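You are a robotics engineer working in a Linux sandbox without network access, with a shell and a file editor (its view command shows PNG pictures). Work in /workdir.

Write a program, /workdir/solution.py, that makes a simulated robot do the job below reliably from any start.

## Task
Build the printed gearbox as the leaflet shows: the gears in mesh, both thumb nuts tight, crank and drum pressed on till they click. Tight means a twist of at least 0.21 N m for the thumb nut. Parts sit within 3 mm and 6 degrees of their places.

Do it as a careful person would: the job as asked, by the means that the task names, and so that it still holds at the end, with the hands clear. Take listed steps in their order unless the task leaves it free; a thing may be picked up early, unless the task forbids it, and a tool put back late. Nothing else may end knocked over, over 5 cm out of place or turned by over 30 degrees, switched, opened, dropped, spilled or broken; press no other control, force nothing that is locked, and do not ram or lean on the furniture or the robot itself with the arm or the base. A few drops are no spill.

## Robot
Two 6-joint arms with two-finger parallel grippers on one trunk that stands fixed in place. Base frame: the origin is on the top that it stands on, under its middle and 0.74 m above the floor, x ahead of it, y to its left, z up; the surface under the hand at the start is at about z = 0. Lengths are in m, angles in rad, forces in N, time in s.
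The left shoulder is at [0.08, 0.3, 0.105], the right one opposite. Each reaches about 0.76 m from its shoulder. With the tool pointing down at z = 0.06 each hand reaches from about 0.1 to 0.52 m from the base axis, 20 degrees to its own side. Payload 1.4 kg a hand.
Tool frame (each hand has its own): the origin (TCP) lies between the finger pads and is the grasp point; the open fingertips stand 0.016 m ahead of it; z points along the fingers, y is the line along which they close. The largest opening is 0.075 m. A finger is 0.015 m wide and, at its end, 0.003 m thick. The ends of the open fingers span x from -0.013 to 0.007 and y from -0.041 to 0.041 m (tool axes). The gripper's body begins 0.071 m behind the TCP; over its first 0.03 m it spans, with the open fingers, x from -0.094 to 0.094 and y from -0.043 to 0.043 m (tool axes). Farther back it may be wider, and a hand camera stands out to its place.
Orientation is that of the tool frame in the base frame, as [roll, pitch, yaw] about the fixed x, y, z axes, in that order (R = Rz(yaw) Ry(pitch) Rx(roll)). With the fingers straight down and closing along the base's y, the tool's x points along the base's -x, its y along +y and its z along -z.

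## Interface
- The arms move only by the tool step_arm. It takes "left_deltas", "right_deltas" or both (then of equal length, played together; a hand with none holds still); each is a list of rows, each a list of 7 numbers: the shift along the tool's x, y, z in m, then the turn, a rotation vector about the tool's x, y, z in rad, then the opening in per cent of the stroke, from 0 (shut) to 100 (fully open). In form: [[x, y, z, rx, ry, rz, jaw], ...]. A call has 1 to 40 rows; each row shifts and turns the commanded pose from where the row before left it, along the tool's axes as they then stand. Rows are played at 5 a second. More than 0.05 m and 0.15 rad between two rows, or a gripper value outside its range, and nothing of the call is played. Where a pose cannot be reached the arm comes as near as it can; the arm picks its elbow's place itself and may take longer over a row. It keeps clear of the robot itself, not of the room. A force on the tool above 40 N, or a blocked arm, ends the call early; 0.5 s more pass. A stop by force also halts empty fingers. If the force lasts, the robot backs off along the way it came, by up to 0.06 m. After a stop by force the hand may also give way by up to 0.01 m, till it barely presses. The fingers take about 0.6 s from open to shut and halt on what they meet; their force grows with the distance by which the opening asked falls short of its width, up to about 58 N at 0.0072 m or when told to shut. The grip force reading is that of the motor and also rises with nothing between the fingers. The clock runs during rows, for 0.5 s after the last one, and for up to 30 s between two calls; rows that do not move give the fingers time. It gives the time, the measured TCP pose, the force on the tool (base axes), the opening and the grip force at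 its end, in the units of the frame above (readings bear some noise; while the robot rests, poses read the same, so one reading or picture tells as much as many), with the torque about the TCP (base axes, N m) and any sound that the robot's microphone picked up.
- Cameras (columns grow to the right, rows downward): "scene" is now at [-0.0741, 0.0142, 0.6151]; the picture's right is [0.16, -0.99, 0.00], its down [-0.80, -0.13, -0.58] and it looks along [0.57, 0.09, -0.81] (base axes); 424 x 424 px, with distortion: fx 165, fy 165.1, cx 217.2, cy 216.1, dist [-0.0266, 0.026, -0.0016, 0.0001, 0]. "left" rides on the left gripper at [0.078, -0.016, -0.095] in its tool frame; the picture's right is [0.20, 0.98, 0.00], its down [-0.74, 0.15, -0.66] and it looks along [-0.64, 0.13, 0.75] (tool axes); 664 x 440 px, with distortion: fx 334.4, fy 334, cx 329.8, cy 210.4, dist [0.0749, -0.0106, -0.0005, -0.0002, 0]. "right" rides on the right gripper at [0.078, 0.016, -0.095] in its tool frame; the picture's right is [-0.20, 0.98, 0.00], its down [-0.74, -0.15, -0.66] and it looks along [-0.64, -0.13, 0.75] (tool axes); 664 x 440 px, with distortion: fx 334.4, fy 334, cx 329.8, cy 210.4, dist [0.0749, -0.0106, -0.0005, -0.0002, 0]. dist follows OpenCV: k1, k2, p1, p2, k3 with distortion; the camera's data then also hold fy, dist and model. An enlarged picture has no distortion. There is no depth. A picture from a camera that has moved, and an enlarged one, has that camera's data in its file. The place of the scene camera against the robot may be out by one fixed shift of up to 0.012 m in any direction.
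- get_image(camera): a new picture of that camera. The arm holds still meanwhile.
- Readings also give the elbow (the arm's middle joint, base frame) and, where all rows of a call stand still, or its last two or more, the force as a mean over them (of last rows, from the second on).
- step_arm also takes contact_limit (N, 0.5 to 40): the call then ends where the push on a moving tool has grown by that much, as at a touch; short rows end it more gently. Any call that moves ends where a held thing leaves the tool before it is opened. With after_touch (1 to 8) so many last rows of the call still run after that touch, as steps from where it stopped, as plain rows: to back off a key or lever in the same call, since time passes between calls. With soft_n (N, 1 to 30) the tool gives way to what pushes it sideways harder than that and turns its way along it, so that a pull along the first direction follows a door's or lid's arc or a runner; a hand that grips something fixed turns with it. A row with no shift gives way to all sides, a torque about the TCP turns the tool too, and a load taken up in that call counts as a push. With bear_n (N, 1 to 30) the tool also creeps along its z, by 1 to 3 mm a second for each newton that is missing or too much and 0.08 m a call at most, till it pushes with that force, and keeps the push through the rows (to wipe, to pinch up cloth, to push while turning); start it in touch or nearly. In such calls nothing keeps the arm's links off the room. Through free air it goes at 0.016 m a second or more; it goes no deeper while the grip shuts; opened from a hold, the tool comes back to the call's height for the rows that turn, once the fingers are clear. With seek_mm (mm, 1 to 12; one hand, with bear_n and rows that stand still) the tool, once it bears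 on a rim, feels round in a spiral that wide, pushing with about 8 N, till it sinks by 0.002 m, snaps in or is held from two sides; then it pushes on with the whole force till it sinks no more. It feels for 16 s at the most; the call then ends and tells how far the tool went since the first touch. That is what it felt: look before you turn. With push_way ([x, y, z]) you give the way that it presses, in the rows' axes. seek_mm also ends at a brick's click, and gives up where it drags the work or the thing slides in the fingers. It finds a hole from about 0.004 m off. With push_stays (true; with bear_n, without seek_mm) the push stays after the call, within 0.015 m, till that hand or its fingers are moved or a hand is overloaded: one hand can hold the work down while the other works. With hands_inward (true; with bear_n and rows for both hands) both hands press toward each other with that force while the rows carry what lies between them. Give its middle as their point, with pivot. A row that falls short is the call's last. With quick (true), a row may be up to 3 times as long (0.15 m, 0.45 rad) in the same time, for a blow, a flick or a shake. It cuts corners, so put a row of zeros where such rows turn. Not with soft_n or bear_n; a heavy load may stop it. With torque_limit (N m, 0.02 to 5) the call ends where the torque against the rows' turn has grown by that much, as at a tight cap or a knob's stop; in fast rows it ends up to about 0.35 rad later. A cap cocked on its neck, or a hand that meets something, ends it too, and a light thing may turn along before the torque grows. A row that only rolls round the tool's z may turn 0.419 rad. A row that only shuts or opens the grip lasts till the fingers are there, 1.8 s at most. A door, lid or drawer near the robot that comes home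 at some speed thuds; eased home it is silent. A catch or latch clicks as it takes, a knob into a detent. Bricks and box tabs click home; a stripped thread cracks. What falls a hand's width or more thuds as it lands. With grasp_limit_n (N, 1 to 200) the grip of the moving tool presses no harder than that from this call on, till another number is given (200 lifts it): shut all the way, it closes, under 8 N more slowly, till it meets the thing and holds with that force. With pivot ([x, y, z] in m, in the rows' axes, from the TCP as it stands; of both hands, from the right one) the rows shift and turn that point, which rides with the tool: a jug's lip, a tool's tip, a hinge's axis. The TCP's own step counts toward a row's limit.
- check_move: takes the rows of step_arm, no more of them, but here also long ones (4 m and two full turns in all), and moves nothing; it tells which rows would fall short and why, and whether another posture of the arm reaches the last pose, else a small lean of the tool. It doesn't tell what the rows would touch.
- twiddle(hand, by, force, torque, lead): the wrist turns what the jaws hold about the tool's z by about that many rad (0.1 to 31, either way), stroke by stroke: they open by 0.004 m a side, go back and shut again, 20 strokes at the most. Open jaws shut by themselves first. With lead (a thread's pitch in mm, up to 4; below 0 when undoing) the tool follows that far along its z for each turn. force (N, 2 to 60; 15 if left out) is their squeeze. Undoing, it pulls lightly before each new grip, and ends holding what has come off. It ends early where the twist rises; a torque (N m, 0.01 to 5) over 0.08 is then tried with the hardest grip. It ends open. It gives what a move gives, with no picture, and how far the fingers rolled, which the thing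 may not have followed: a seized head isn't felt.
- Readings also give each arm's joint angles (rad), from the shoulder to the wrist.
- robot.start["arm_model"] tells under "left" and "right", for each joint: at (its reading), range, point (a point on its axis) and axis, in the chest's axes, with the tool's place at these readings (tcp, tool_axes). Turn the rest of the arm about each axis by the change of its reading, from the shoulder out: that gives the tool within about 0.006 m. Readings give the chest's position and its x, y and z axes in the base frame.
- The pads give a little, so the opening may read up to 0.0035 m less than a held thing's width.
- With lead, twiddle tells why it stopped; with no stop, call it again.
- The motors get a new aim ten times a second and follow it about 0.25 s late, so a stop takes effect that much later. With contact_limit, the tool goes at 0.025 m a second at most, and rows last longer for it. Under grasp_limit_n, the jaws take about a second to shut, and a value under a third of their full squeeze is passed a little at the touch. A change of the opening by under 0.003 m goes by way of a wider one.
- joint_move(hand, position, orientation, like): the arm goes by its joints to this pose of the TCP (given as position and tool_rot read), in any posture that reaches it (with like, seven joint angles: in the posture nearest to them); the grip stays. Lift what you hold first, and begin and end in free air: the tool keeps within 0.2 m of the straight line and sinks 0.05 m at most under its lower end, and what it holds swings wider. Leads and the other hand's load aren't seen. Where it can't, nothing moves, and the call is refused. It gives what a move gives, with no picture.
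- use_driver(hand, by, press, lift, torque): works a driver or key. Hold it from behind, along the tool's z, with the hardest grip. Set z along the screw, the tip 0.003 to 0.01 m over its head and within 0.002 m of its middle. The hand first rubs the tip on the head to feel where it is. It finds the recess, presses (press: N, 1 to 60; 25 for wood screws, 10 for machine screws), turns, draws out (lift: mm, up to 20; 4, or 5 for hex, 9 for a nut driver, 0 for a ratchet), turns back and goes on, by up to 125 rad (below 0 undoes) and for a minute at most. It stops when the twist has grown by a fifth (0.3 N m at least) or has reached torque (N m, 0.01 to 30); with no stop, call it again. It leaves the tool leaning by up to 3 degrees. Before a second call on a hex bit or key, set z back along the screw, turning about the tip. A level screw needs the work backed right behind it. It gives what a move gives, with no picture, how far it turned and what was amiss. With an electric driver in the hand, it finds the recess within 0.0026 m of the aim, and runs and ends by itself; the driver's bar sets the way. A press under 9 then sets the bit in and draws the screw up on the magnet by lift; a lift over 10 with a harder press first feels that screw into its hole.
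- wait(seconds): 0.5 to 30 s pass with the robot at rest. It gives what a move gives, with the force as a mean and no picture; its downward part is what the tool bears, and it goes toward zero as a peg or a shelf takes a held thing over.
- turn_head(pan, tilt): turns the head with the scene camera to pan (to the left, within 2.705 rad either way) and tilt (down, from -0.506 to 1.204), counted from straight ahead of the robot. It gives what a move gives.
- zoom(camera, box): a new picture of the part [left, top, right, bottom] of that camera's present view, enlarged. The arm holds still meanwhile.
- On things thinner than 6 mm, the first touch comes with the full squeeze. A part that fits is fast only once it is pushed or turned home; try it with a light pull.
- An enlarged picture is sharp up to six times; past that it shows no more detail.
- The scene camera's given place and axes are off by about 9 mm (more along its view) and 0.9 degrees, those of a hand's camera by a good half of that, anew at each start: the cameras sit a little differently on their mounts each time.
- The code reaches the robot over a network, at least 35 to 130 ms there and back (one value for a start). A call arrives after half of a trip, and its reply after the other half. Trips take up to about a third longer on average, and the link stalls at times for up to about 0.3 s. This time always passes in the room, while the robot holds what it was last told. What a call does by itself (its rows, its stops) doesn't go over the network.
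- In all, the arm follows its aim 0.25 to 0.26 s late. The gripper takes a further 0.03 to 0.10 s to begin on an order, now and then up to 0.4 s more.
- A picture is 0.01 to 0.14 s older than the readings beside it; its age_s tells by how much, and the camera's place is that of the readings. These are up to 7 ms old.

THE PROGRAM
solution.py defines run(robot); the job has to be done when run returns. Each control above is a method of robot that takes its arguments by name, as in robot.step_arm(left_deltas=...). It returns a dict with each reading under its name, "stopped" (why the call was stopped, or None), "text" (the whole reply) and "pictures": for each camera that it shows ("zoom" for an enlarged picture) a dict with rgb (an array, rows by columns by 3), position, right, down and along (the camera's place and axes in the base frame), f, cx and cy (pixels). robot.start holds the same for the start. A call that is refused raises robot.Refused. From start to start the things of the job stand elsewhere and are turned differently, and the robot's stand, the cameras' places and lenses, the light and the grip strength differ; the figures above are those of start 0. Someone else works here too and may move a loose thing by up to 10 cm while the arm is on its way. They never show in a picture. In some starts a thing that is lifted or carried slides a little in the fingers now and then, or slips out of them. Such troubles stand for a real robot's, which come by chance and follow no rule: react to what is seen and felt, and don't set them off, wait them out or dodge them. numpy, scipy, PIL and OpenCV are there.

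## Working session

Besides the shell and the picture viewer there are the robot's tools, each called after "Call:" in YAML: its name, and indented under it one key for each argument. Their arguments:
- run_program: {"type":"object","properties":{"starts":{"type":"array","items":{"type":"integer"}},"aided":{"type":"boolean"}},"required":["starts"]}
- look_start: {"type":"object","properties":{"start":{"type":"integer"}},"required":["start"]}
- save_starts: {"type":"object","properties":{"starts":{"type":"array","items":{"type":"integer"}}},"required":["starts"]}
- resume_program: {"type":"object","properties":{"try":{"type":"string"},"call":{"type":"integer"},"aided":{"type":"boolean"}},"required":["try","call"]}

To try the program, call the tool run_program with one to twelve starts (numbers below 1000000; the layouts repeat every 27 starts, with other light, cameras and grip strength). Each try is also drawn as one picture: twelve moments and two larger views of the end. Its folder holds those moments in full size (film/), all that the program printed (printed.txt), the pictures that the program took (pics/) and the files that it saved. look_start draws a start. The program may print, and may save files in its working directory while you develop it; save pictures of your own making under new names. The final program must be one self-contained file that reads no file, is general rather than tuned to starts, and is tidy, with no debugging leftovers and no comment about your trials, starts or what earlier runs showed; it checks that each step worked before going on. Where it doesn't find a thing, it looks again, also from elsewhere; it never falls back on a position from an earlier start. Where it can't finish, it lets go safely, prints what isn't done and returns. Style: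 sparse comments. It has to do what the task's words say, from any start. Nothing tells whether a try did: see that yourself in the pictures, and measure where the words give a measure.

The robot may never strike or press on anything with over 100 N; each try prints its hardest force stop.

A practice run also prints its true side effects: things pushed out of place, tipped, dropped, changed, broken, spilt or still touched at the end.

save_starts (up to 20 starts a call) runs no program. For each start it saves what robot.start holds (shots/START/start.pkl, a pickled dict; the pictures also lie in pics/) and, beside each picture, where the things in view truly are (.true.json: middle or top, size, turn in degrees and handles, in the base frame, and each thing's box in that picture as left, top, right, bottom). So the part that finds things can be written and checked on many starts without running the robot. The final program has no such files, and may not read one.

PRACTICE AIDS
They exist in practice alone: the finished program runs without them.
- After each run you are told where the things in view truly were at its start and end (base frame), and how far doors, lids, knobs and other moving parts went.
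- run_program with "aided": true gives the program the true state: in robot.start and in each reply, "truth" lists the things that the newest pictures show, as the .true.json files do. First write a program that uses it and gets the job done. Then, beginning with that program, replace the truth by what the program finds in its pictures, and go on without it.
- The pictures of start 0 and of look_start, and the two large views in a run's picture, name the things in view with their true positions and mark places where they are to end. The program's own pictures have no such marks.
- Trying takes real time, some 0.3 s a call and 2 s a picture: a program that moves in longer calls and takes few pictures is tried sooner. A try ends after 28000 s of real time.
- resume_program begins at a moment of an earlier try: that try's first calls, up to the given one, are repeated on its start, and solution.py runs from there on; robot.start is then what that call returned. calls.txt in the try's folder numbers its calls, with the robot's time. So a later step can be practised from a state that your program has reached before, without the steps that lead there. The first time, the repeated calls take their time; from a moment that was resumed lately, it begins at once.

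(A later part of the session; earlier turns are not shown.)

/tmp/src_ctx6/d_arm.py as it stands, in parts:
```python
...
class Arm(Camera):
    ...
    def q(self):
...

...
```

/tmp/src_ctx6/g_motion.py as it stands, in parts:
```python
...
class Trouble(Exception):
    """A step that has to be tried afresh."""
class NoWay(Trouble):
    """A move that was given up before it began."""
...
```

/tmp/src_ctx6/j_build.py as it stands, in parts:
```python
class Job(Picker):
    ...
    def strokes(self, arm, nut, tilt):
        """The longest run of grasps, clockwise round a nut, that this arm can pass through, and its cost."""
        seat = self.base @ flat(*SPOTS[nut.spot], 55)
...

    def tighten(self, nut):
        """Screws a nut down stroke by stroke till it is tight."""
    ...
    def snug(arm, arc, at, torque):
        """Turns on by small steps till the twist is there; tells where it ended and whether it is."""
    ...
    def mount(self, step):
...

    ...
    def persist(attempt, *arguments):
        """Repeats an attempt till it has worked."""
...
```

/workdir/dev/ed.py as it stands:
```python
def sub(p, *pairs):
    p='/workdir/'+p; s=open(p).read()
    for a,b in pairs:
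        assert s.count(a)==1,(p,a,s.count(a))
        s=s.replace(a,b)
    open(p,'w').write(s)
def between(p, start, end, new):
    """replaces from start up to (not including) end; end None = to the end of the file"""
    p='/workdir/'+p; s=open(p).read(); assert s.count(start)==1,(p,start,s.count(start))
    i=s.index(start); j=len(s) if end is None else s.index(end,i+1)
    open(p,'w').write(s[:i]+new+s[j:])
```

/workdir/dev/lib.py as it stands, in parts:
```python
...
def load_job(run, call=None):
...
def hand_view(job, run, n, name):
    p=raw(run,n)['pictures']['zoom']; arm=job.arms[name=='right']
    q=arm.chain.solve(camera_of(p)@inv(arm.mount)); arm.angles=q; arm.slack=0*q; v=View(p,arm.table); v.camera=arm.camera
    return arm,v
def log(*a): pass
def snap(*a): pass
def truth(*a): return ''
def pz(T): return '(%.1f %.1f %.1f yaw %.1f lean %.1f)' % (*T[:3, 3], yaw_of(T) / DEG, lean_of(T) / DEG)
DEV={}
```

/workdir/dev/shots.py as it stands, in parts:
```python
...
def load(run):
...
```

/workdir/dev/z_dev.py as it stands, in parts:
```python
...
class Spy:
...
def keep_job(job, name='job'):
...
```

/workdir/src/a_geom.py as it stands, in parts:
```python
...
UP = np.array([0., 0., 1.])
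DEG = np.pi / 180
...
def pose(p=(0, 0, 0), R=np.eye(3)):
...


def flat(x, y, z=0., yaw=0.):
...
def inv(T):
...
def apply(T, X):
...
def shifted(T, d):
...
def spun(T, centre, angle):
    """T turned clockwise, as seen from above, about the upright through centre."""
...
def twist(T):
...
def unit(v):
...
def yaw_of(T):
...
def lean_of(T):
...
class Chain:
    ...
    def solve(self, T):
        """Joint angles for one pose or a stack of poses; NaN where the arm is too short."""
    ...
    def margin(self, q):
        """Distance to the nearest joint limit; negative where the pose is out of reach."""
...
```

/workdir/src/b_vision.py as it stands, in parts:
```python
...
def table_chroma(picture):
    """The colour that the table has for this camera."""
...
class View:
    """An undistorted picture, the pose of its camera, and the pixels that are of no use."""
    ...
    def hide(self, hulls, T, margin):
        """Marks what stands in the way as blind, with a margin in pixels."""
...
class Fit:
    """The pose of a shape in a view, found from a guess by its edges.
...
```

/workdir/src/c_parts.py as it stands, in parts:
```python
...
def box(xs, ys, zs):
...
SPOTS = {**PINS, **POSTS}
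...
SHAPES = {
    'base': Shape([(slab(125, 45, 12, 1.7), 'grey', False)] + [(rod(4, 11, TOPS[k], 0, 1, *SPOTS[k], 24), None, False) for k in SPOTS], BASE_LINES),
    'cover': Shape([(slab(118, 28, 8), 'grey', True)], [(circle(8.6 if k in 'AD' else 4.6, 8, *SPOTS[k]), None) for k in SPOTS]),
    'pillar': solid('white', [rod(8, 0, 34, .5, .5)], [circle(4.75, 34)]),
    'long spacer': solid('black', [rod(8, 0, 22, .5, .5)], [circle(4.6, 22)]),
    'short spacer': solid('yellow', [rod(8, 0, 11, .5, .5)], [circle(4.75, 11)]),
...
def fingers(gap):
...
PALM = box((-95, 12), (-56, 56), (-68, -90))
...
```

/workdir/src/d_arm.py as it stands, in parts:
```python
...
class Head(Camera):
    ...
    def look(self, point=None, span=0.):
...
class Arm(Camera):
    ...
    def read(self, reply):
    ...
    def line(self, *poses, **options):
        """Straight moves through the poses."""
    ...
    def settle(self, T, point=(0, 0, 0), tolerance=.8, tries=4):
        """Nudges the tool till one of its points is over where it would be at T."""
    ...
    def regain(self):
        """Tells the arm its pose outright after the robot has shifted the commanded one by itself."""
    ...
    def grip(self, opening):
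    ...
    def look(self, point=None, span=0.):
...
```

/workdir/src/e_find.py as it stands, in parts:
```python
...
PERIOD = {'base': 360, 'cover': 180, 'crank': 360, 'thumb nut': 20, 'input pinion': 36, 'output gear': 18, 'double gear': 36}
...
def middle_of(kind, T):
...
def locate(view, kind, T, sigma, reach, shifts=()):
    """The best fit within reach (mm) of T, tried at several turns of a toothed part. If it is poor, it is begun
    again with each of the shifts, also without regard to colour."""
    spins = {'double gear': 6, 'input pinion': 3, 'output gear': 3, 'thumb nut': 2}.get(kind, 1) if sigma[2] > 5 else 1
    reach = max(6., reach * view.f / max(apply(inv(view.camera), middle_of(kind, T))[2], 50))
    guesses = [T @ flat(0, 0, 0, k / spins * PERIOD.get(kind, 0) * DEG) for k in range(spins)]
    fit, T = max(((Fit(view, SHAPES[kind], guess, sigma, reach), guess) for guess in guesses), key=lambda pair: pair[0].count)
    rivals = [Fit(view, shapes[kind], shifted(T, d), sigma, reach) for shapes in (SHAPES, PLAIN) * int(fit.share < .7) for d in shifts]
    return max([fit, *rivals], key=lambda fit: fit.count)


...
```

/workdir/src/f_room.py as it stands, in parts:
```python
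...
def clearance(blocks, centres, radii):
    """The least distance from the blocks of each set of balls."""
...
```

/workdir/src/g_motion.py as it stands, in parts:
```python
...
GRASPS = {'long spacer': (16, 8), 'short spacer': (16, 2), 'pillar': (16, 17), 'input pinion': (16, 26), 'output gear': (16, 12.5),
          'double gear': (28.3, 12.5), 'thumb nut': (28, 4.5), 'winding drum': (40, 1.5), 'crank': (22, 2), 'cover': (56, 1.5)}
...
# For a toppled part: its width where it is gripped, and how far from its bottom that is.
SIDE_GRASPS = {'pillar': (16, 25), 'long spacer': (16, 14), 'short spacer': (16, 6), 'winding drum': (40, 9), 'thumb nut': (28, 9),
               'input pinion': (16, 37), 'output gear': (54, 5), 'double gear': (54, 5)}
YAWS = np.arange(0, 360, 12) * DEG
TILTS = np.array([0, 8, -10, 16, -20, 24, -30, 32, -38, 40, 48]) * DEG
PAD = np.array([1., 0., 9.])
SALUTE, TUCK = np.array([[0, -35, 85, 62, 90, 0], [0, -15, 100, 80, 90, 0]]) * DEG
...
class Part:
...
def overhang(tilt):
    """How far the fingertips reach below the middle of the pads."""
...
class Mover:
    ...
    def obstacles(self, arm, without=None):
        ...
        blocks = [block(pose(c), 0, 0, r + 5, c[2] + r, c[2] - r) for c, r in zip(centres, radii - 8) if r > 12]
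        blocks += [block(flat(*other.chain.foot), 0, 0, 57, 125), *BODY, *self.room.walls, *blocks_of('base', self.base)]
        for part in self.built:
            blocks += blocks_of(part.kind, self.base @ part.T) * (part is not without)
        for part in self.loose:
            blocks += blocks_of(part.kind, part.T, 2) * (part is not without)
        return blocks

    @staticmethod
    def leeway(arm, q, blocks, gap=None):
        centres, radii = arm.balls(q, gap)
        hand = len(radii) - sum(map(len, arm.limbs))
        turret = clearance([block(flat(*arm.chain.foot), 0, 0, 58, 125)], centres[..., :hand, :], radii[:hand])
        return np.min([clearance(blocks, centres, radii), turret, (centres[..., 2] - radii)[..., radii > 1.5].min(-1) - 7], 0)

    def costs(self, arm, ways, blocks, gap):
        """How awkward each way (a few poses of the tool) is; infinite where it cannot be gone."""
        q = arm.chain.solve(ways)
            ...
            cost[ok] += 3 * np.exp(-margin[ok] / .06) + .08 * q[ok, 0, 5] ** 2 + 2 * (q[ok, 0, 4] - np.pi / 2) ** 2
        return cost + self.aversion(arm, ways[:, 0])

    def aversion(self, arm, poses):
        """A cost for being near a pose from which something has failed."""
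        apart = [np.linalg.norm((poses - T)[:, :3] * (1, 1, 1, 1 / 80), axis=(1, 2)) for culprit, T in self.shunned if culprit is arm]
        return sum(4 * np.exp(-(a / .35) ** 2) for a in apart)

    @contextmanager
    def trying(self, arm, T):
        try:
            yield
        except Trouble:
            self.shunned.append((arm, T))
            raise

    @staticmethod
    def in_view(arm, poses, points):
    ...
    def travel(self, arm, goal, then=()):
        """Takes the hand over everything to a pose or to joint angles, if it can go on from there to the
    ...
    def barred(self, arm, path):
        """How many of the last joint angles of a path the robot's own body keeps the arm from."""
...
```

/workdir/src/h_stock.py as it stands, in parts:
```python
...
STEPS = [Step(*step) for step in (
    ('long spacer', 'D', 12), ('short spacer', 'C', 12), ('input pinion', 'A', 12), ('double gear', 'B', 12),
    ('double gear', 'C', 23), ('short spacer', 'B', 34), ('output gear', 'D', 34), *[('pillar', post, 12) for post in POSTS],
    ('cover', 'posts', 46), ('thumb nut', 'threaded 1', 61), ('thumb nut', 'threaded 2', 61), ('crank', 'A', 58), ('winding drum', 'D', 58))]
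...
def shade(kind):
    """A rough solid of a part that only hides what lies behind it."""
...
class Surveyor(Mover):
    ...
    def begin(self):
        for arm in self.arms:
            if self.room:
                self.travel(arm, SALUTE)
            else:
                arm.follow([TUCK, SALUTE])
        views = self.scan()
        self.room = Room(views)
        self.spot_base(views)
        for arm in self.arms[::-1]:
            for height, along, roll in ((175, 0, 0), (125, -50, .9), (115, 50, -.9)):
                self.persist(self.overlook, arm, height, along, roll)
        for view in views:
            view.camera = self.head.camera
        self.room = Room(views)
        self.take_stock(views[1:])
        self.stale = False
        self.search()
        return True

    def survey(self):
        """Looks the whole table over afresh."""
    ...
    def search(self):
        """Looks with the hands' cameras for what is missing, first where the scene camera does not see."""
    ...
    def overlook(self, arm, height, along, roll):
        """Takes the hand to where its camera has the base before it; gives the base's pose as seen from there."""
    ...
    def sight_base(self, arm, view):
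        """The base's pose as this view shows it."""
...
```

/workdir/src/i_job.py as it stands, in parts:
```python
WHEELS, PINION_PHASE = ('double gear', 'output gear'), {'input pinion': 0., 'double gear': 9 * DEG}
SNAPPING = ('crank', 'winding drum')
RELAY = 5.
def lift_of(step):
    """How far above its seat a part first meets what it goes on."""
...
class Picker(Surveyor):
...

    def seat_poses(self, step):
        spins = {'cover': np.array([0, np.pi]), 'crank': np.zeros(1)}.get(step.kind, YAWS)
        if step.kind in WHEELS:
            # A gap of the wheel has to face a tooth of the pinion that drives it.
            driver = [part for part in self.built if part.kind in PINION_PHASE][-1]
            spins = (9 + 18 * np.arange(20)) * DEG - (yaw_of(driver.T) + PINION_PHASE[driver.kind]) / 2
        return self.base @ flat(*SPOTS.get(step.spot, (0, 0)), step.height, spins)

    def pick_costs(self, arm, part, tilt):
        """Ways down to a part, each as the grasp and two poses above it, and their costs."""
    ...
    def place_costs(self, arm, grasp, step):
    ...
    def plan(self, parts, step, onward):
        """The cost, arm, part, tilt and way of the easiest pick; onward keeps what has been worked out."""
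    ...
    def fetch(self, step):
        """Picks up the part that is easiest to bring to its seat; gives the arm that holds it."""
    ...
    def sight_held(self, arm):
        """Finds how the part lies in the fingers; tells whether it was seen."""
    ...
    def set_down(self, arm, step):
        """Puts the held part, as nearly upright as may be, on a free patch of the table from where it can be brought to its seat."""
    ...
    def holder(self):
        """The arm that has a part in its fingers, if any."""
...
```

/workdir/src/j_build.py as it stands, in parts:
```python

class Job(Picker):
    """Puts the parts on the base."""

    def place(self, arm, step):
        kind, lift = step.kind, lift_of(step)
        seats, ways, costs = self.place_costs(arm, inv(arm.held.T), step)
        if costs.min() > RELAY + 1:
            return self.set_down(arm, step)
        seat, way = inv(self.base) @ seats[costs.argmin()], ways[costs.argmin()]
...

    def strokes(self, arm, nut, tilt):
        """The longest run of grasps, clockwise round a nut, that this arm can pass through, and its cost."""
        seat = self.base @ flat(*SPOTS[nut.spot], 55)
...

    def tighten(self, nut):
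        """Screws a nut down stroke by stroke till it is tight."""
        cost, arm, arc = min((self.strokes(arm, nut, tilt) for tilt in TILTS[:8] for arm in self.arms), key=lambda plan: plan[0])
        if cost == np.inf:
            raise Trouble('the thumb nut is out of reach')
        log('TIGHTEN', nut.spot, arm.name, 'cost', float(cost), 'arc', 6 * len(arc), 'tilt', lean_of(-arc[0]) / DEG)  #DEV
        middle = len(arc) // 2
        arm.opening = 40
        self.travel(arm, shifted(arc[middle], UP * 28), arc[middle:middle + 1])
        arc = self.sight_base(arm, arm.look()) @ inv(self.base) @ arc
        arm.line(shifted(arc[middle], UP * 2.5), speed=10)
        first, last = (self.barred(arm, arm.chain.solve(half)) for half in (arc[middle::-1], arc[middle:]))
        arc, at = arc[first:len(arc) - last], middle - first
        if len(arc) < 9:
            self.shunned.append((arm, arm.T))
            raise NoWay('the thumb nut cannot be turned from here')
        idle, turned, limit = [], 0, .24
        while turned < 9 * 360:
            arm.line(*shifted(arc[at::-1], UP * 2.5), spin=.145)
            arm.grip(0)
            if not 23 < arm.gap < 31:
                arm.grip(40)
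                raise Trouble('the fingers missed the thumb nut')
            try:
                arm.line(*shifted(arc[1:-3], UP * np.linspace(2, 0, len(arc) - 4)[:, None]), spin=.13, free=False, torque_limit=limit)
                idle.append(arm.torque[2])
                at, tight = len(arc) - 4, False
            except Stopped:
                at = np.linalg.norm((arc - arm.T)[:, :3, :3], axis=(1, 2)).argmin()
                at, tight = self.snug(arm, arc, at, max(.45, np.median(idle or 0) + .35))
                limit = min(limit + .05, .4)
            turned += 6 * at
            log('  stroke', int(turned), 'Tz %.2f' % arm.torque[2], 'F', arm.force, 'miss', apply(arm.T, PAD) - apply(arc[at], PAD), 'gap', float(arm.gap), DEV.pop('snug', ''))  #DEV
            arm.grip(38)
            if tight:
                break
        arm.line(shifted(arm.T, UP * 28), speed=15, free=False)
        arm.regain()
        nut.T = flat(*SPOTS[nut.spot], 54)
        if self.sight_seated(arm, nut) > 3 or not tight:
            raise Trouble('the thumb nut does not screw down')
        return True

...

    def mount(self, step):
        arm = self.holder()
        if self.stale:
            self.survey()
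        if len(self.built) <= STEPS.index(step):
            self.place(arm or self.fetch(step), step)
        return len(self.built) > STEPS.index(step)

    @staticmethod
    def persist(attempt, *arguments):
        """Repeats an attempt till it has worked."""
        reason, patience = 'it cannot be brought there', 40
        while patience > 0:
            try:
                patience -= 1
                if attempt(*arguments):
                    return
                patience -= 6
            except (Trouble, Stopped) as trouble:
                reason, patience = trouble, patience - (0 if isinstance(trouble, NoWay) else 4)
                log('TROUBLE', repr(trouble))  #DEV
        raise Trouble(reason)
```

```bash
cd /workdir/dev && python3 - <<'EOF'
from ed import *
sub('src/g_motion.py',("""'short spacer': (16, 6), 'winding drum': (40, 9), 'thumb nut': (28, 9),
               'input pinion': (16, 37), 'output gear': (54, 5), 'double gear': (54, 5)}""","""'short spacer': (16, 10), 'winding drum': (40, 11), 'thumb nut': (28, 11),
               'input pinion': (16, 37), 'output gear': (54, 10), 'double gear': (54, 10)}"""),
("""    @contextmanager
    def trying(""","""    def persist(self, attempt, *arguments):
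        \"\"\"Repeats an attempt till it gives something other than False.\"\"\"
        reason, patience = 'it cannot be brought there', 60
        while patience > 0:
            try:
                if attempt(*arguments) is not False:
                    return
                patience -= 8
            except (Trouble, self.robot.Refused, ValueError, cv2.error) as trouble:
                reason, patience = trouble, patience - (2 if isinstance(trouble, NoWay) else 6)
                log('TROUBLE', repr(trouble), '' if isinstance(trouble, Trouble) else traceback.format_exc())  #DEV
        raise Trouble(reason)

    @contextmanager
    def trying("""))
sub('src/h_stock.py',("""        self.search()
        return True
""","""        self.search()
"""))
between('src/j_build.py','class Job(','    def strokes(','''# Where a hole may lie from where it was seen.
MISSES = box(np.arange(-4, 4.1, .5), np.arange(-4, 4.1, .5), [0])


def within_play(offsets):
    return np.exp(-(np.linalg.norm(offsets[..., :2], axis=-1) / 1.25) ** 4)


class Job(Picker):
    """Puts the parts on the base."""

    def place(self, arm, step):
        kind, lift = step.kind, lift_of(step)
        seats, ways, costs = self.place_costs(arm, inv(arm.held.T), step)
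        if costs.min() > RELAY + 1:
            return self.set_down(arm, step)
        seat, way = inv(self.base) @ seats[costs.argmin()], ways[costs.argmin()]
        lookout, planned = way[2], arm.held.T
        if kind == 'cover':
            sides = np.array([[shifted(way[2], self.base[:3, 1] * side)] for side in (-60, 60)])
            lookout = sides[self.costs(arm, sides, self.obstacles(arm), None).argmin(), 0]
        with self.trying(arm, way[0]):
            self.travel(arm, lookout, way[:1])
            if not self.sight_held(arm):
                self.set_down(arm, step)
                raise Trouble(f'the {kind} was not well held')
            if np.abs(twist(inv(planned) @ arm.held.T) / (.1, .1, 1, 4, 4, 4)).max() > 1:
                return
            base = self.sight_base(arm, arm.look())
            if kind in WHEELS:
                self.sight_seated(arm, self.driver(), base, [0])
                seat = inv(self.base) @ min(self.seat_poses(step), key=lambda T: abs(yaw_of(inv(self.base @ seat) @ T)))
            goal = self.insert(arm, base @ seat @ inv(arm.held.T), lift)
            held, part = arm.held, Part(kind, seat, step.spot)
            arm.grip(GRASPS[kind][0] + 8)
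            self.built.append(part)
            arm.line(shifted(goal, UP * (lift + 10)), speed=15, free=False)
            arm.regain()
            height = self.check(arm, part, [0, 7, lift])
            if height > 3.8:
                self.built.pop()
                arm.line(shifted(goal, UP * height), speed=10)
                arm.grip(0)
                arm.held = held
                arm.line(shifted(goal, UP * (lift + 10)), speed=10, free=False)
                raise Trouble(f'the {kind} does not sit right')

    def insert(self, arm, goal, lift):
        """Brings the held part down on its pin. Where it catches, it is lifted and tried a little aside. Gives the tool's pose."""
        kind, tip = arm.held.kind, arm.held.T[:3, 3]
        if kind == 'thumb nut':
            # It sinks too little to go by sight, so the top of the post is felt first.
            aside = shifted(goal, 4.5 * unit(goal[:3, 1] * (1, 1, 0)))
            arm.line(shifted(aside, UP * (lift + 4)), speed=10)
            goal = shifted(goal, UP * np.clip(self.press(arm, aside, -2) - lift, -3, 3))
            arm.line(shifted(aside, UP * (lift + 6)), speed=10, free=False)
        odds = (1 + (MISSES ** 2).sum(1) / 3) ** -2.5
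        turns = {'cover': .5, **dict.fromkeys(WHEELS, 4.5)}.get(kind, 0) * DEG * np.array([0, 0, 0, 1, -1, 2, 0, -2, 0])
        for turn in turns:
            aim = shifted(spun(goal, apply(goal, tip), turn), MISSES[(within_play(MISSES[:, None] - MISSES) @ odds).argmax()])
            arm.line(shifted(aim, UP * (lift + 6)), speed=10)
            arm.line(shifted(aim, UP * (lift + 2.5)), speed=10)
            arm.settle(shifted(aim, UP * (lift + 2.5)), tip, .7, 3)
            tried = apply(arm.T, tip) - apply(goal, tip)
            log('  over', tried, 'aim', apply(aim, tip) - apply(goal, tip), float(turn / DEG))  #DEV
            if DEV.get('aided') and odds.max() == 1: arm.look(); log('  true', truth(kind, middle_of(kind, arm.T @ arm.held.T)), truth('base', middle_of('base', goal @ arm.held.T @ inv(DEV['seat']))))  #DEV
            if self.lower(arm, aim, lift):
                return aim
            odds *= 1 - .9 * within_play(MISSES - tried)
            arm.line(shifted(aim, UP * (lift + 8)), speed=10, free=False)
        raise Trouble(f'the {kind} does not go on')

    @staticmethod
    def press(arm, goal, level, by=()):
        """Sends the tool down to a level above goal; tells at which height it stands, allowing for the arm's flex."""
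        arm.line(*by, shifted(goal, UP * level), speed=6, free=False)
        lag = (apply(arm.T, PAD) - apply(goal, PAD))[2] - level
        log('  lower' if not len(by) else '  twisted', float(level), 'height', float(level + lag + .35 * max(lag, 0)), apply(arm.T, PAD) - apply(goal, PAD), 'F', arm.force)  #DEV
        return level + lag + .35 * max(lag, 0)

    def lower(self, arm, goal, lift):
        """Lets the held part down from just over its pin; tells whether it got to its seat."""
        kind, seat = arm.held.kind, apply(goal, arm.held.T[:3, 3])
        arm.heard = ''
        for k, level in enumerate([*np.arange(lift - 6.5, 3, -12), -2.5]):
            limit = max(level + 3.2, 2.5 if kind == 'thumb nut' else 3.3)
            height = self.press(arm, goal, level)
            if height > limit and k and kind not in ('cover', *SNAPPING):
                swings = spun(shifted(goal, UP * level), seat, np.array([-8, 8] if kind in WHEELS else [-15, 15]) * DEG)
                height = self.press(arm, goal, level, swings[arm.margin(arm.chain.solve(swings)) > .02])
            if height > limit and not (k and kind in SNAPPING):
                return False
        for depth in (5, 8, 11) * (kind in SNAPPING):
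            if not re.search('snap|click', arm.heard):
                self.press(arm, goal, -depth)
        return kind not in SNAPPING or bool(re.search('snap|click', arm.heard))

    def sight_seated(self, arm, part, base, heights):
        """How far above its seat a part on the base is seen, if at all. Its turn is noted."""
        T = base @ part.T
        view = arm.look(middle_of(part.kind, T), SHAPES[part.kind].radius + 22)
        if arm.held:
            view.hide(SHAPES[arm.held.kind].hulls, arm.T @ arm.held.T, 6)
        for other in self.built[self.built.index(part) + 1:]:
            view.hide([v for v, *_ in shade(other.kind)], base @ other.T, 3)
        fit = locate(view, part.kind, T, (1, 1, 10, 1.2, 1.2, 3), 3, np.outer(heights, UP))
        snap('seated', view, fit)  #DEV
        log('  seated', part.kind, 'share', fit.share, 'n', int(fit.count), 'off', twist(inv(T) @ fit.T) / np.repeat([DEG, 1], 3), truth(part.kind, middle_of(part.kind, T)))  #DEV
        if fit.share > .35:
            part.T = part.T @ flat(0, 0, 0, yaw_of(inv(T) @ fit.T))
            return (inv(T) @ fit.T)[2, 3]

    def check(self, arm, part, heights):
        """How far above its seat the newest part is. If it is not to be seen, also from elsewhere, it counts as fallen."""
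        for roll in (None, .9, -.9):
            with suppress(Trouble):
                base = self.sight_base(arm, arm.look()) if roll is None else self.overlook(arm, 115, part.T[0, 3], roll)
                height = self.sight_seated(arm, part, base, heights)
                if height is not None and (roll is None or height < 3.8):
                    return height
        self.built.remove(part)
        self.fallen.add(part.kind)
        self.stale = True
        raise Trouble(f'the {part.kind} is not on its seat')

''')
sub('src/j_build.py',("            goal = self.insert(arm, base","            DEV['seat'] = seat  #DEV\n            goal = self.insert(arm, base"))
between('src/j_build.py','    def tighten(','    @staticmethod\n    def snug','''    def tighten(self, nut):
        """Screws a nut down stroke by stroke till it is tight."""
        cost, arm, arc = min((self.strokes(arm, nut, tilt) for tilt in TILTS[:8] for arm in self.arms), key=lambda plan: plan[0])
        if cost == np.inf:
            raise Trouble('the thumb nut is out of reach')
        log('TIGHTEN', nut.spot, arm.name, 'cost', float(cost), 'arc', 6 * len(arc), 'tilt', lean_of(-arc[0]) / DEG)  #DEV
        middle = len(arc) // 2
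        with self.trying(arm, arc[middle]):
            arm.opening = 40
            self.travel(arm, shifted(arc[middle], UP * 28), arc[middle:middle + 1])
            arc = self.sight_base(arm, arm.look()) @ inv(self.base) @ arc
            arm.line(shifted(arc[middle], UP * 2.5), speed=10)
            first, last = (self.barred(arm, arm.chain.solve(half)) for half in (arc[middle::-1], arc[middle:]))
            if len(arc) - first - last < 9:
                raise NoWay('the thumb nut cannot be turned from here')
            try:
                tight = self.screw(arm, arc[first:len(arc) - last], middle - first)
            finally:
                arm.grip(38)
                arm.line(shifted(arm.T, UP * 28), speed=15, free=False)
                arm.regain()
            nut.T = flat(*SPOTS[nut.spot], 54)
            if self.check(arm, nut, [0, 3.5, 7]) > 3.3 or not tight:
                raise Trouble('the thumb nut does not screw down')

    def screw(self, arm, arc, at):
        """Makes strokes along the arc; tells whether the nut got tight."""
        idle, turned, limit = [], 0, .24
        while turned < 9 * 360:
            arm.grip(38)
            arm.line(*shifted(arc[at::-1], UP * 2.5), spin=.145)
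            arm.grip(0)
            if not 23 < arm.gap < 31:
                break
            try:
                arm.line(*shifted(arc[1:-3], UP * np.linspace(2, 0, len(arc) - 4)[:, None]), spin=.13, free=False, torque_limit=limit)
                idle.append(arm.torque[2])
                at = len(arc) - 4
            except Stopped:
                at = np.linalg.norm((arc - arm.T)[:, :3, :3], axis=(1, 2)).argmin()
                at, tight = self.snug(arm, arc, at, max(.45, np.median(idle or 0) + .35))
                log('  snug', int(turned + 6 * at), DEV.pop('snug', ''))  #DEV
                if tight:
                    return True
                limit = min(limit + .05, .4)
            turned += 6 * at
            log('  stroke', int(turned), 'Tz %.2f' % arm.torque[2], 'F', arm.force, 'miss', apply(arm.T, PAD) - apply(arc[at], PAD), 'gap', float(arm.gap))  #DEV
        return False

''')
between('src/j_build.py','    def mount(',None,'''    def mount(self, step):
        """Brings a step as far as it goes in one try; tells whether it is done."""
        arm, index = self.holder(), STEPS.index(step)
        if self.stale:
            self.survey()
        if len(self.built) == index:
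            self.place(arm or self.fetch(step), step)
        if len(self.built) > index and step.kind == 'thumb nut':
            self.tighten(self.built[-1])
        return len(self.built) > index

    def retire(self, step):
        """Puts down what is still held and takes the hands clear."""
        arm = self.holder()
        if arm:
            self.set_down(arm, step)
        for arm in self.arms * bool(self.room):
            self.travel(arm, SALUTE)


def run(robot):
    robot = Spy(robot)  #DEV
    job, to_do = Job(robot), list(STEPS)
    DEV['job'], DEV['aided'] = job, bool(DEV['truth'])  #DEV
    try:
        job.persist(job.begin)
        while to_do:
            keep_job(job)  #DEV
            job.persist(job.mount, to_do[0])
            del to_do[0]
        print('The gearbox is built.')
    except Trouble as trouble:
        print(f'Given up: {trouble}. Not done:', ', '.join(f'{step.kind} on {step.spot}' for step in to_do))
    try:
        job.persist(job.retire, (to_do or STEPS)[0])
    except Trouble as trouble:
        print(f'The hands are not clear: {trouble}.')
    log('DONE' if not to_do else 'FAILED', 'real', time.time() - DEV['start'])  #DEV
    DEV['truth'] = []; job.head.look(apply(job.base, (0, 0, 40)), 170); log('truth', DEV['truth'])  #DEV
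''')
sub('src/i_job.py',
("""    def seat_poses(self, step):""","""    def driver(self):
        return [part for part in self.built if part.kind in PINION_PHASE][-1]

    def seat_poses(self, step):"""),
("""            driver = [part for part in self.built if part.kind in PINION_PHASE][-1]
            spins = (9 + 18 * np.arange(20)) * DEG - (yaw_of(driver.T) + PINION_PHASE[driver.kind]) / 2""",
"""            spins = (9 + 18 * np.arange(20)) * DEG - (yaw_of(self.driver().T) + PINION_PHASE[self.driver().kind]) / 2"""))
EOF
cd /workdir && python3 - <<'EOF'
s=open('dev/lib.py').read()
s=s.replace("v=View(p,arm.table)","v=View(p,np.float32(arm.table))")
open('dev/lib.py','w').write(s)
EOF
python3 build.py
```

```text
1875 lines
```

```bash
cd /workdir/dev && python3 - <<'EOF'
from ed import *
sub('src/j_build.py',
("""            if self.lower(arm, aim, lift):
                return aim
            odds *= 1 - .9 * within_play(MISSES - tried)
""","""            height = self.lower(arm, aim, lift)
            if height is None:
                return aim
            odds *= 1 - .9 * within_play(MISSES - tried) * (height > lift - 5)
"""),
("tells whether it got to its seat.","gives the height at which it stuck, if it did."),
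("""            if height > limit and not (k and kind in SNAPPING):
                return False
        for depth in (5, 8, 11) * (kind in SNAPPING):
            if not re.search('snap|click', arm.heard):
                self.press(arm, goal, -depth)
        return kind not in SNAPPING or bool(re.search('snap|click', arm.heard))
""","""            if height > limit and not (k and kind in SNAPPING):
                return height
        for depth in (5, 8) * (kind in SNAPPING):
            if re.search('snap|click', arm.heard):
                return None
            height = self.press(arm, goal, -depth)
        return height if height > limit else None
"""),
("(1, 1, 10, 1.2, 1.2, 3), 3,","(.6, .6, 10, 1, 1, 3), 3,"),
("""        if fit.share > .35:
            part.T = part.T @ flat(0, 0, 0, yaw_of(inv(T) @ fit.T))
""","""        if fit.share > .5 and fit.cover[2, 2] < DEG ** 2:
            part.T = part.T @ flat(0, 0, 0, yaw_of(inv(T) @ fit.T))
        if fit.share > .35:
"""),
("'off', twist(inv(T) @ fit.T) / np.repeat([DEG, 1], 3), truth(part.kind, middle_of(part.kind, T)))","'off', twist(inv(T) @ fit.T) / np.repeat([DEG, 1], 3), 'yawsd', float(fit.cover[2, 2] ** .5 / DEG), truth(part.kind, middle_of(part.kind, T)))"))
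sub('src/e_find.py',
("""    guesses = [T @ flat(0, 0, 0, k / spins * PERIOD.get(kind, 0) * DEG) for k in range(spins)]
    fit, T = max(((Fit(view, SHAPES[kind], guess, sigma, reach), guess) for guess in guesses), key=lambda pair: pair[0].count)
""","""    guesses = [T] + [T @ flat(0, 0, 0, k / spins * PERIOD[kind] * DEG) for k in range(1, spins)]
    fit, T = max(((Fit(view, SHAPES[kind], guess, sigma, reach), guess) for guess in guesses),
                 key=lambda pair: pair[0].count * (1.05 if pair[1] is T else 1))
"""))
EOF
cat > t12.py <<'EOF'
# offline: table priors, failed sights, held pillars
from lib import *
for st in range(17):
    start=pickle.load(open(f'/workdir/shots/{st}/start.pkl','rb')); print(st,*[table_chroma(p) for p in start['pictures'].values()], end=' | ' if st%2==0 else '\n')
print()
def log(*a): print('   ',*['%.2f'%x if isinstance(x,(float,np.floating)) else x for x in a])
for st,ns in ((9,(255,304,307,325)),(1,(279,282)),(0,(230,))):
    run=f'030_start{st}'; L=open(f'/workdir/runs/{run}/log.txt').read().split('\n'); start=pickle.load(open(f'/workdir/shots/{st}/start.pkl','rb'))
    for l in L:
        if 'STEP' in l: name='left' if ' left ' in l else 'right'
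        if '  held pillar' in l and int(l[1:].split()[0]) in ns:
            n=int(l[1:].split()[0]); job=load_job(run,n)
            for a in job.arms: a.table=table_chroma(start['pictures'][a.name])
            arm,v=hand_view(job,run,n,name); v.hide(fingers(14.5)+[PALM],arm.T,8)
            p=apply(arm.T,PAD); tilt=lean_of(-arm.T); T=flat(p[0],p[1],p[2]-17-overhang(tilt))
            slides = np.array([(0, 0, 0), (0, 0, 4), (0, 0, -4), (0, 0, 8), (0, 0, -8), (4, 0, 0), (-4, 0, 0)]) @ arm.T[:3, :3].T
            t0=time.time(); f=locate(v,'pillar',T,(2,2,8,2,2,2),3,slides); print(st,n,'share %.2f n %d'%(f.share,f.count),f.T[:3,3]-T[:3,3],'lean %.1f'%(lean_of(f.T)/DEG),'%.1fs'%(time.time()-t0))
EOF
python3 t12.py
```

```text
0 [ 0.06 -0.22] [ 0.07 -0.22] [ 0.1  -0.26] | 1 [ 0.12 -0.21] [ 0.01 -0.18] [ 0.07 -0.18]
2 [ 0.08 -0.27] [ 0.13 -0.31] [ 0.11 -0.29] | 3 [ 0.11 -0.22] [ 0.13 -0.23] [ 0.14 -0.23]
4 [ 0.08 -0.21] [ 0.08 -0.22] [ 0.07 -0.22] | 5 [ 0.09 -0.29] [ 0.1  -0.29] [ 0.11 -0.32]
6 [ 0.09 -0.19] [ 0.1  -0.19] [ 0.14 -0.22] | 7 [ 0.15 -0.28] [ 0.14 -0.29] [ 0.16 -0.29]
8 [ 0.12 -0.26] [ 0.11 -0.26] [ 0.09 -0.24] | 9 [ 0.14 -0.26] [ 0.15 -0.28] [ 0.15 -0.27]
10 [ 0.1  -0.23] [ 0.13 -0.27] [ 0.16 -0.29] | 11 [ 0.12 -0.24] [ 0.11 -0.26] [ 0.13 -0.25]
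12 [ 0.15 -0.32] [ 0.16 -0.34] [ 0.14 -0.3 ] | 13 [ 0.15 -0.28] [ 0.12 -0.25] [ 0.13 -0.25]
14 [ 0.12 -0.23] [ 0.12 -0.27] [ 0.07 -0.24] | 15 [ 0.16 -0.29] [ 0.16 -0.29] [ 0.15 -0.27]
16 [ 0.1  -0.25] [ 0.03 -0.19] [ 0.08 -0.22] | 
9 255 share 0.64 n 71 [-1.21  0.58  0.32] lean 0.1 1.0s
9 304 share 0.61 n 68 [-0.64  0.32  0.21] lean 0.2 0.7s
9 307 share 0.61 n 69 [-0.83  0.1   0.26] lean 0.5 0.8s
9 325 share 0.59 n 67 [-0.49  0.06  0.24] lean 0.5 0.8s
1 279 share 0.72 n 75 [-0.17  0.32  2.23] lean 0.8 0.0s
1 282 share 0.73 n 76 [-0.04  0.07  2.24] lean 0.4 0.1s
```

```bash
cd /workdir && grep -n "STEP\|TROUBLE\|sight d" runs/030_start5/log.txt | cut -c1-200 | tail -22; cat > dev/t13.py <<'EOF'
from lib import *
job=load_job('030_start5'); job.fallen=set(); job.shunned=[]
print(np.array(job.room.walls).round(2))
part=[p for p in job.loose if p.kind=='double gear']
for p in part:
    print(pz(p.T), clearance(job.room.walls,p.T[None,None,:3,3],0))
    for arm in job.arms[:1]:
        for t in TILTS:
            ways,c=job.pick_costs(arm,p,t); q=arm.chain.solve(ways); m=arm.margin(q).min(1)
            ok=m>-.05
            lw=np.full(len(m),np.nan); lw2=lw.copy()
            if ok.any(): lw[ok]=job.leeway(arm,q[ok],job.obstacles(arm,p),46).min(1); lw2[ok]=job.leeway(arm,q[ok],job.room.walls,46).min(1)
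            print(round(t/DEG),'margin',m.round(2),'leeway',lw.round(0),'walls',lw2.round(0))
EOF
cd dev; python3 t13.py | cut -c1-260
```

```text
66:[82 141s] STEP input pinion A left cost 1.70 tilt 0.00 (172.8 352.2 0.0 yaw 36.7 lean 0.0)
98:[128 254s] TROUBLE Trouble('the input pinion does not go on')
109:[143 272s] STEP double gear B left cost 0.81 tilt 0.00 (119.7 78.2 0.0 yaw -6.8 lean 0.0)
111:[146 278s]   sight double gear score 0.86 share 0.86 moved [ 0.5 -1.8  1.8] (120.2 76.4 1.8 yaw -6.7 lean 0.5) truth [122.  81.  11.] err [-1.7 -4.6  1.8] yaw 145.0 tilt 0
112:[148 280s]   sight double gear score 0.88 share 0.88 moved [0.  0.6 0.4] (120.2 77.0 2.0 yaw 29.4 lean 0.5) truth [122.  81.  11.] err [-1.7 -3.9  2. ] yaw 145.0 tilt 0
123:[162 313s] TROUBLE Stopped('stopped in row 2 (left hand): it sank and bears again, or is held from two sides; the commanded pose is now the measured one')
136:[180 334s] STEP double gear C left cost 13.13 tilt 40.00 (375.9 449.2 0.0 yaw 33.1 lean 0.0)
138:[183 344s]   sight double gear score 0.91 share 0.68 moved [-1.2  3.1 -0.5] (374.7 452.3 -0.5 yaw 33.5 lean 0.6) truth [382. 448.  11.] err [-7.2  4.2 -0.5] yaw -175.0 tilt 0
139:[183 344s] TROUBLE Trouble('the double gear is out of reach')
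140:[183 344s] TROUBLE Trouble('no double gear is in reach')
155:[197 351s] STEP double gear C left cost 18.80 tilt 40.00 (376.3 450.7 0.0 yaw -2.7 lean 0.0)
157:[200 376s]   sight double gear score 0.91 share 0.64 moved [-1.5  1.8 -0.2] (374.8 452.5 -0.2 yaw -2.4 lean 0.5) truth [382. 448.  11.] err [-7.2  4.4 -0.2] yaw -175.0 tilt 0
158:[200 376s] TROUBLE Trouble('the double gear is out of reach')
159:[200 376s] TROUBLE Trouble('no double gear is in reach')
174:[214 383s] STEP double gear C left cost 22.96 tilt 40.00 (376.2 450.8 0.0 yaw 33.3 lean 0.0)
176:[217 411s]   sight double gear score 0.92 share 0.69 moved [-1.1  0.6 -0.5] (375.1 451.4 -0.5 yaw 69.4 lean 0.6) truth [382. 448.  11.] err [-6.9  3.3 -0.5] yaw -175.0 tilt 0
177:[217 411s] TROUBLE Trouble('the double gear is out of reach')
178:[217 411s] TROUBLE Trouble('no double gear is in reach')
193:[231 418s] STEP double gear C left cost 26.94 tilt 40.00 (376.2 450.8 0.0 yaw 33.3 lean 0.0)
195:[234 445s]   sight double gear score 0.91 share 0.66 moved [-1.3  1.9 -0.1] (374.8 452.8 -0.1 yaw 69.5 lean 0.6) truth [382. 448.  11.] err [-7.1  4.6 -0.1] yaw -175.0 tilt 0
196:[234 445s] TROUBLE Trouble('the double gear is out of reach')
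197:[234 445s] TROUBLE Trouble('no double gear is in reach')
[[   -2.5    992.59     0.    2000.     500.       5.    2000.   -1000.       0.  ]
 [ 1193.83     2.5      0.     500.    2000.       5.    2000.   -1000.       0.  ]
 [  586.76   235.5      0.     100.     225.       5.     280.   -1000.       0.42]]
(375.9 449.2 0.0 yaw 33.1 lean 0.0) [40.23]
0 margin [ 0.37  0.39  0.43  0.03 -0.67 -0.78 -0.08  0.43  0.4   0.37] leeway [-45. -46. -45. -45.  nan  nan  nan -29. -16. -34.] walls [-45. -46. -45. -45.  nan  nan  nan -29. -16. -34.]
8 margin [ 0.55  0.5   0.43 -0.05 -0.7  -0.81 -0.16  0.42  0.5   0.55] leeway [-45. -45. -45.  nan  nan  nan  nan -29. -24. -32.] walls [-45. -45. -45.  nan  nan  nan  nan -29. -24. -32.]
-10 margin [ 0.12  0.24  0.41  0.1  -0.63 -0.75 -0.    0.42  0.25  0.13] leeway [-47. -47. -47. -45.  nan  nan -29. -29.  -8. -35.] walls [-47. -47. -47. -45.  nan  nan -29. -29.  -8. -35.]
16 margin [ 0.72  0.61  0.41 -0.14 -0.74 -0.84 -0.24  0.39  0.59  0.72] leeway [-27. -26. -26.  nan  nan  nan  nan -45. -41. -31.] walls [-27. -26. -26.  nan  nan  nan  nan -45. -41. -31.]
-20 margin [-0.15  0.06  0.37  0.17 -0.61 -0.72  0.06  0.4   0.08 -0.14] leeway [ nan -47. -47. -47.  nan  nan -22. -10. -32.  nan] walls [ nan -47. -47. -47.  nan  nan -22. -10. -32.  nan]
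24 margin [ 0.9   0.7   0.38 -0.23 -0.78 -0.87 -0.33  0.3   0.68  0.89] leeway [-25. -25. -25.  nan  nan  nan  nan -45. -45. -28.] walls [-25. -25. -25.  nan  nan  nan  nan -45. -45. -28.]
-30 margin [-1.   -0.13  0.31  0.23 -0.6  -0.71  0.12  0.35 -0.1  -1.  ] leeway [ nan  nan -47. -47.  nan  nan  -1.  -3.  nan  nan] walls [ nan  nan -47. -47.  nan  nan  -1.  -3.  nan  nan]
32 margin [ 0.85  0.79  0.31 -0.32 -0.81 -0.9  -0.42  0.2   0.76  0.85] leeway [-25. -14. -20.  nan  nan  nan  nan -47. -45. -26.] walls [-25. -14. -20.  nan  nan  nan  nan -47. -45. -26.]
-38 margin [-1.   -0.31  0.25  0.28 -0.6  -0.72  0.16  0.29 -0.27 -1.  ] leeway [ nan  nan -47. -47.  nan  nan  -8. -19.  nan  nan] walls [ nan  nan -47. -47.  nan  nan  11. -19.  nan  nan]
40 margin [ 0.69  0.88  0.19 -0.42 -0.85 -0.94 -0.51  0.08  0.84  0.7 ] leeway [-17.   2.  -5.  nan  nan  nan  nan -47. -45. -22.] walls [-17.   2.  -5.  nan  nan  nan  nan -47. -45. -22.]
48 margin [ 0.53  0.73  0.06 -0.52 -1.   -1.   -0.6  -0.05  0.75  0.55] leeway [ -6.  -3.  -7.  nan  nan  nan  nan  nan -47. -21.] walls [ -6.   4.   4.  nan  nan  nan  nan  nan -47. -21.]
```

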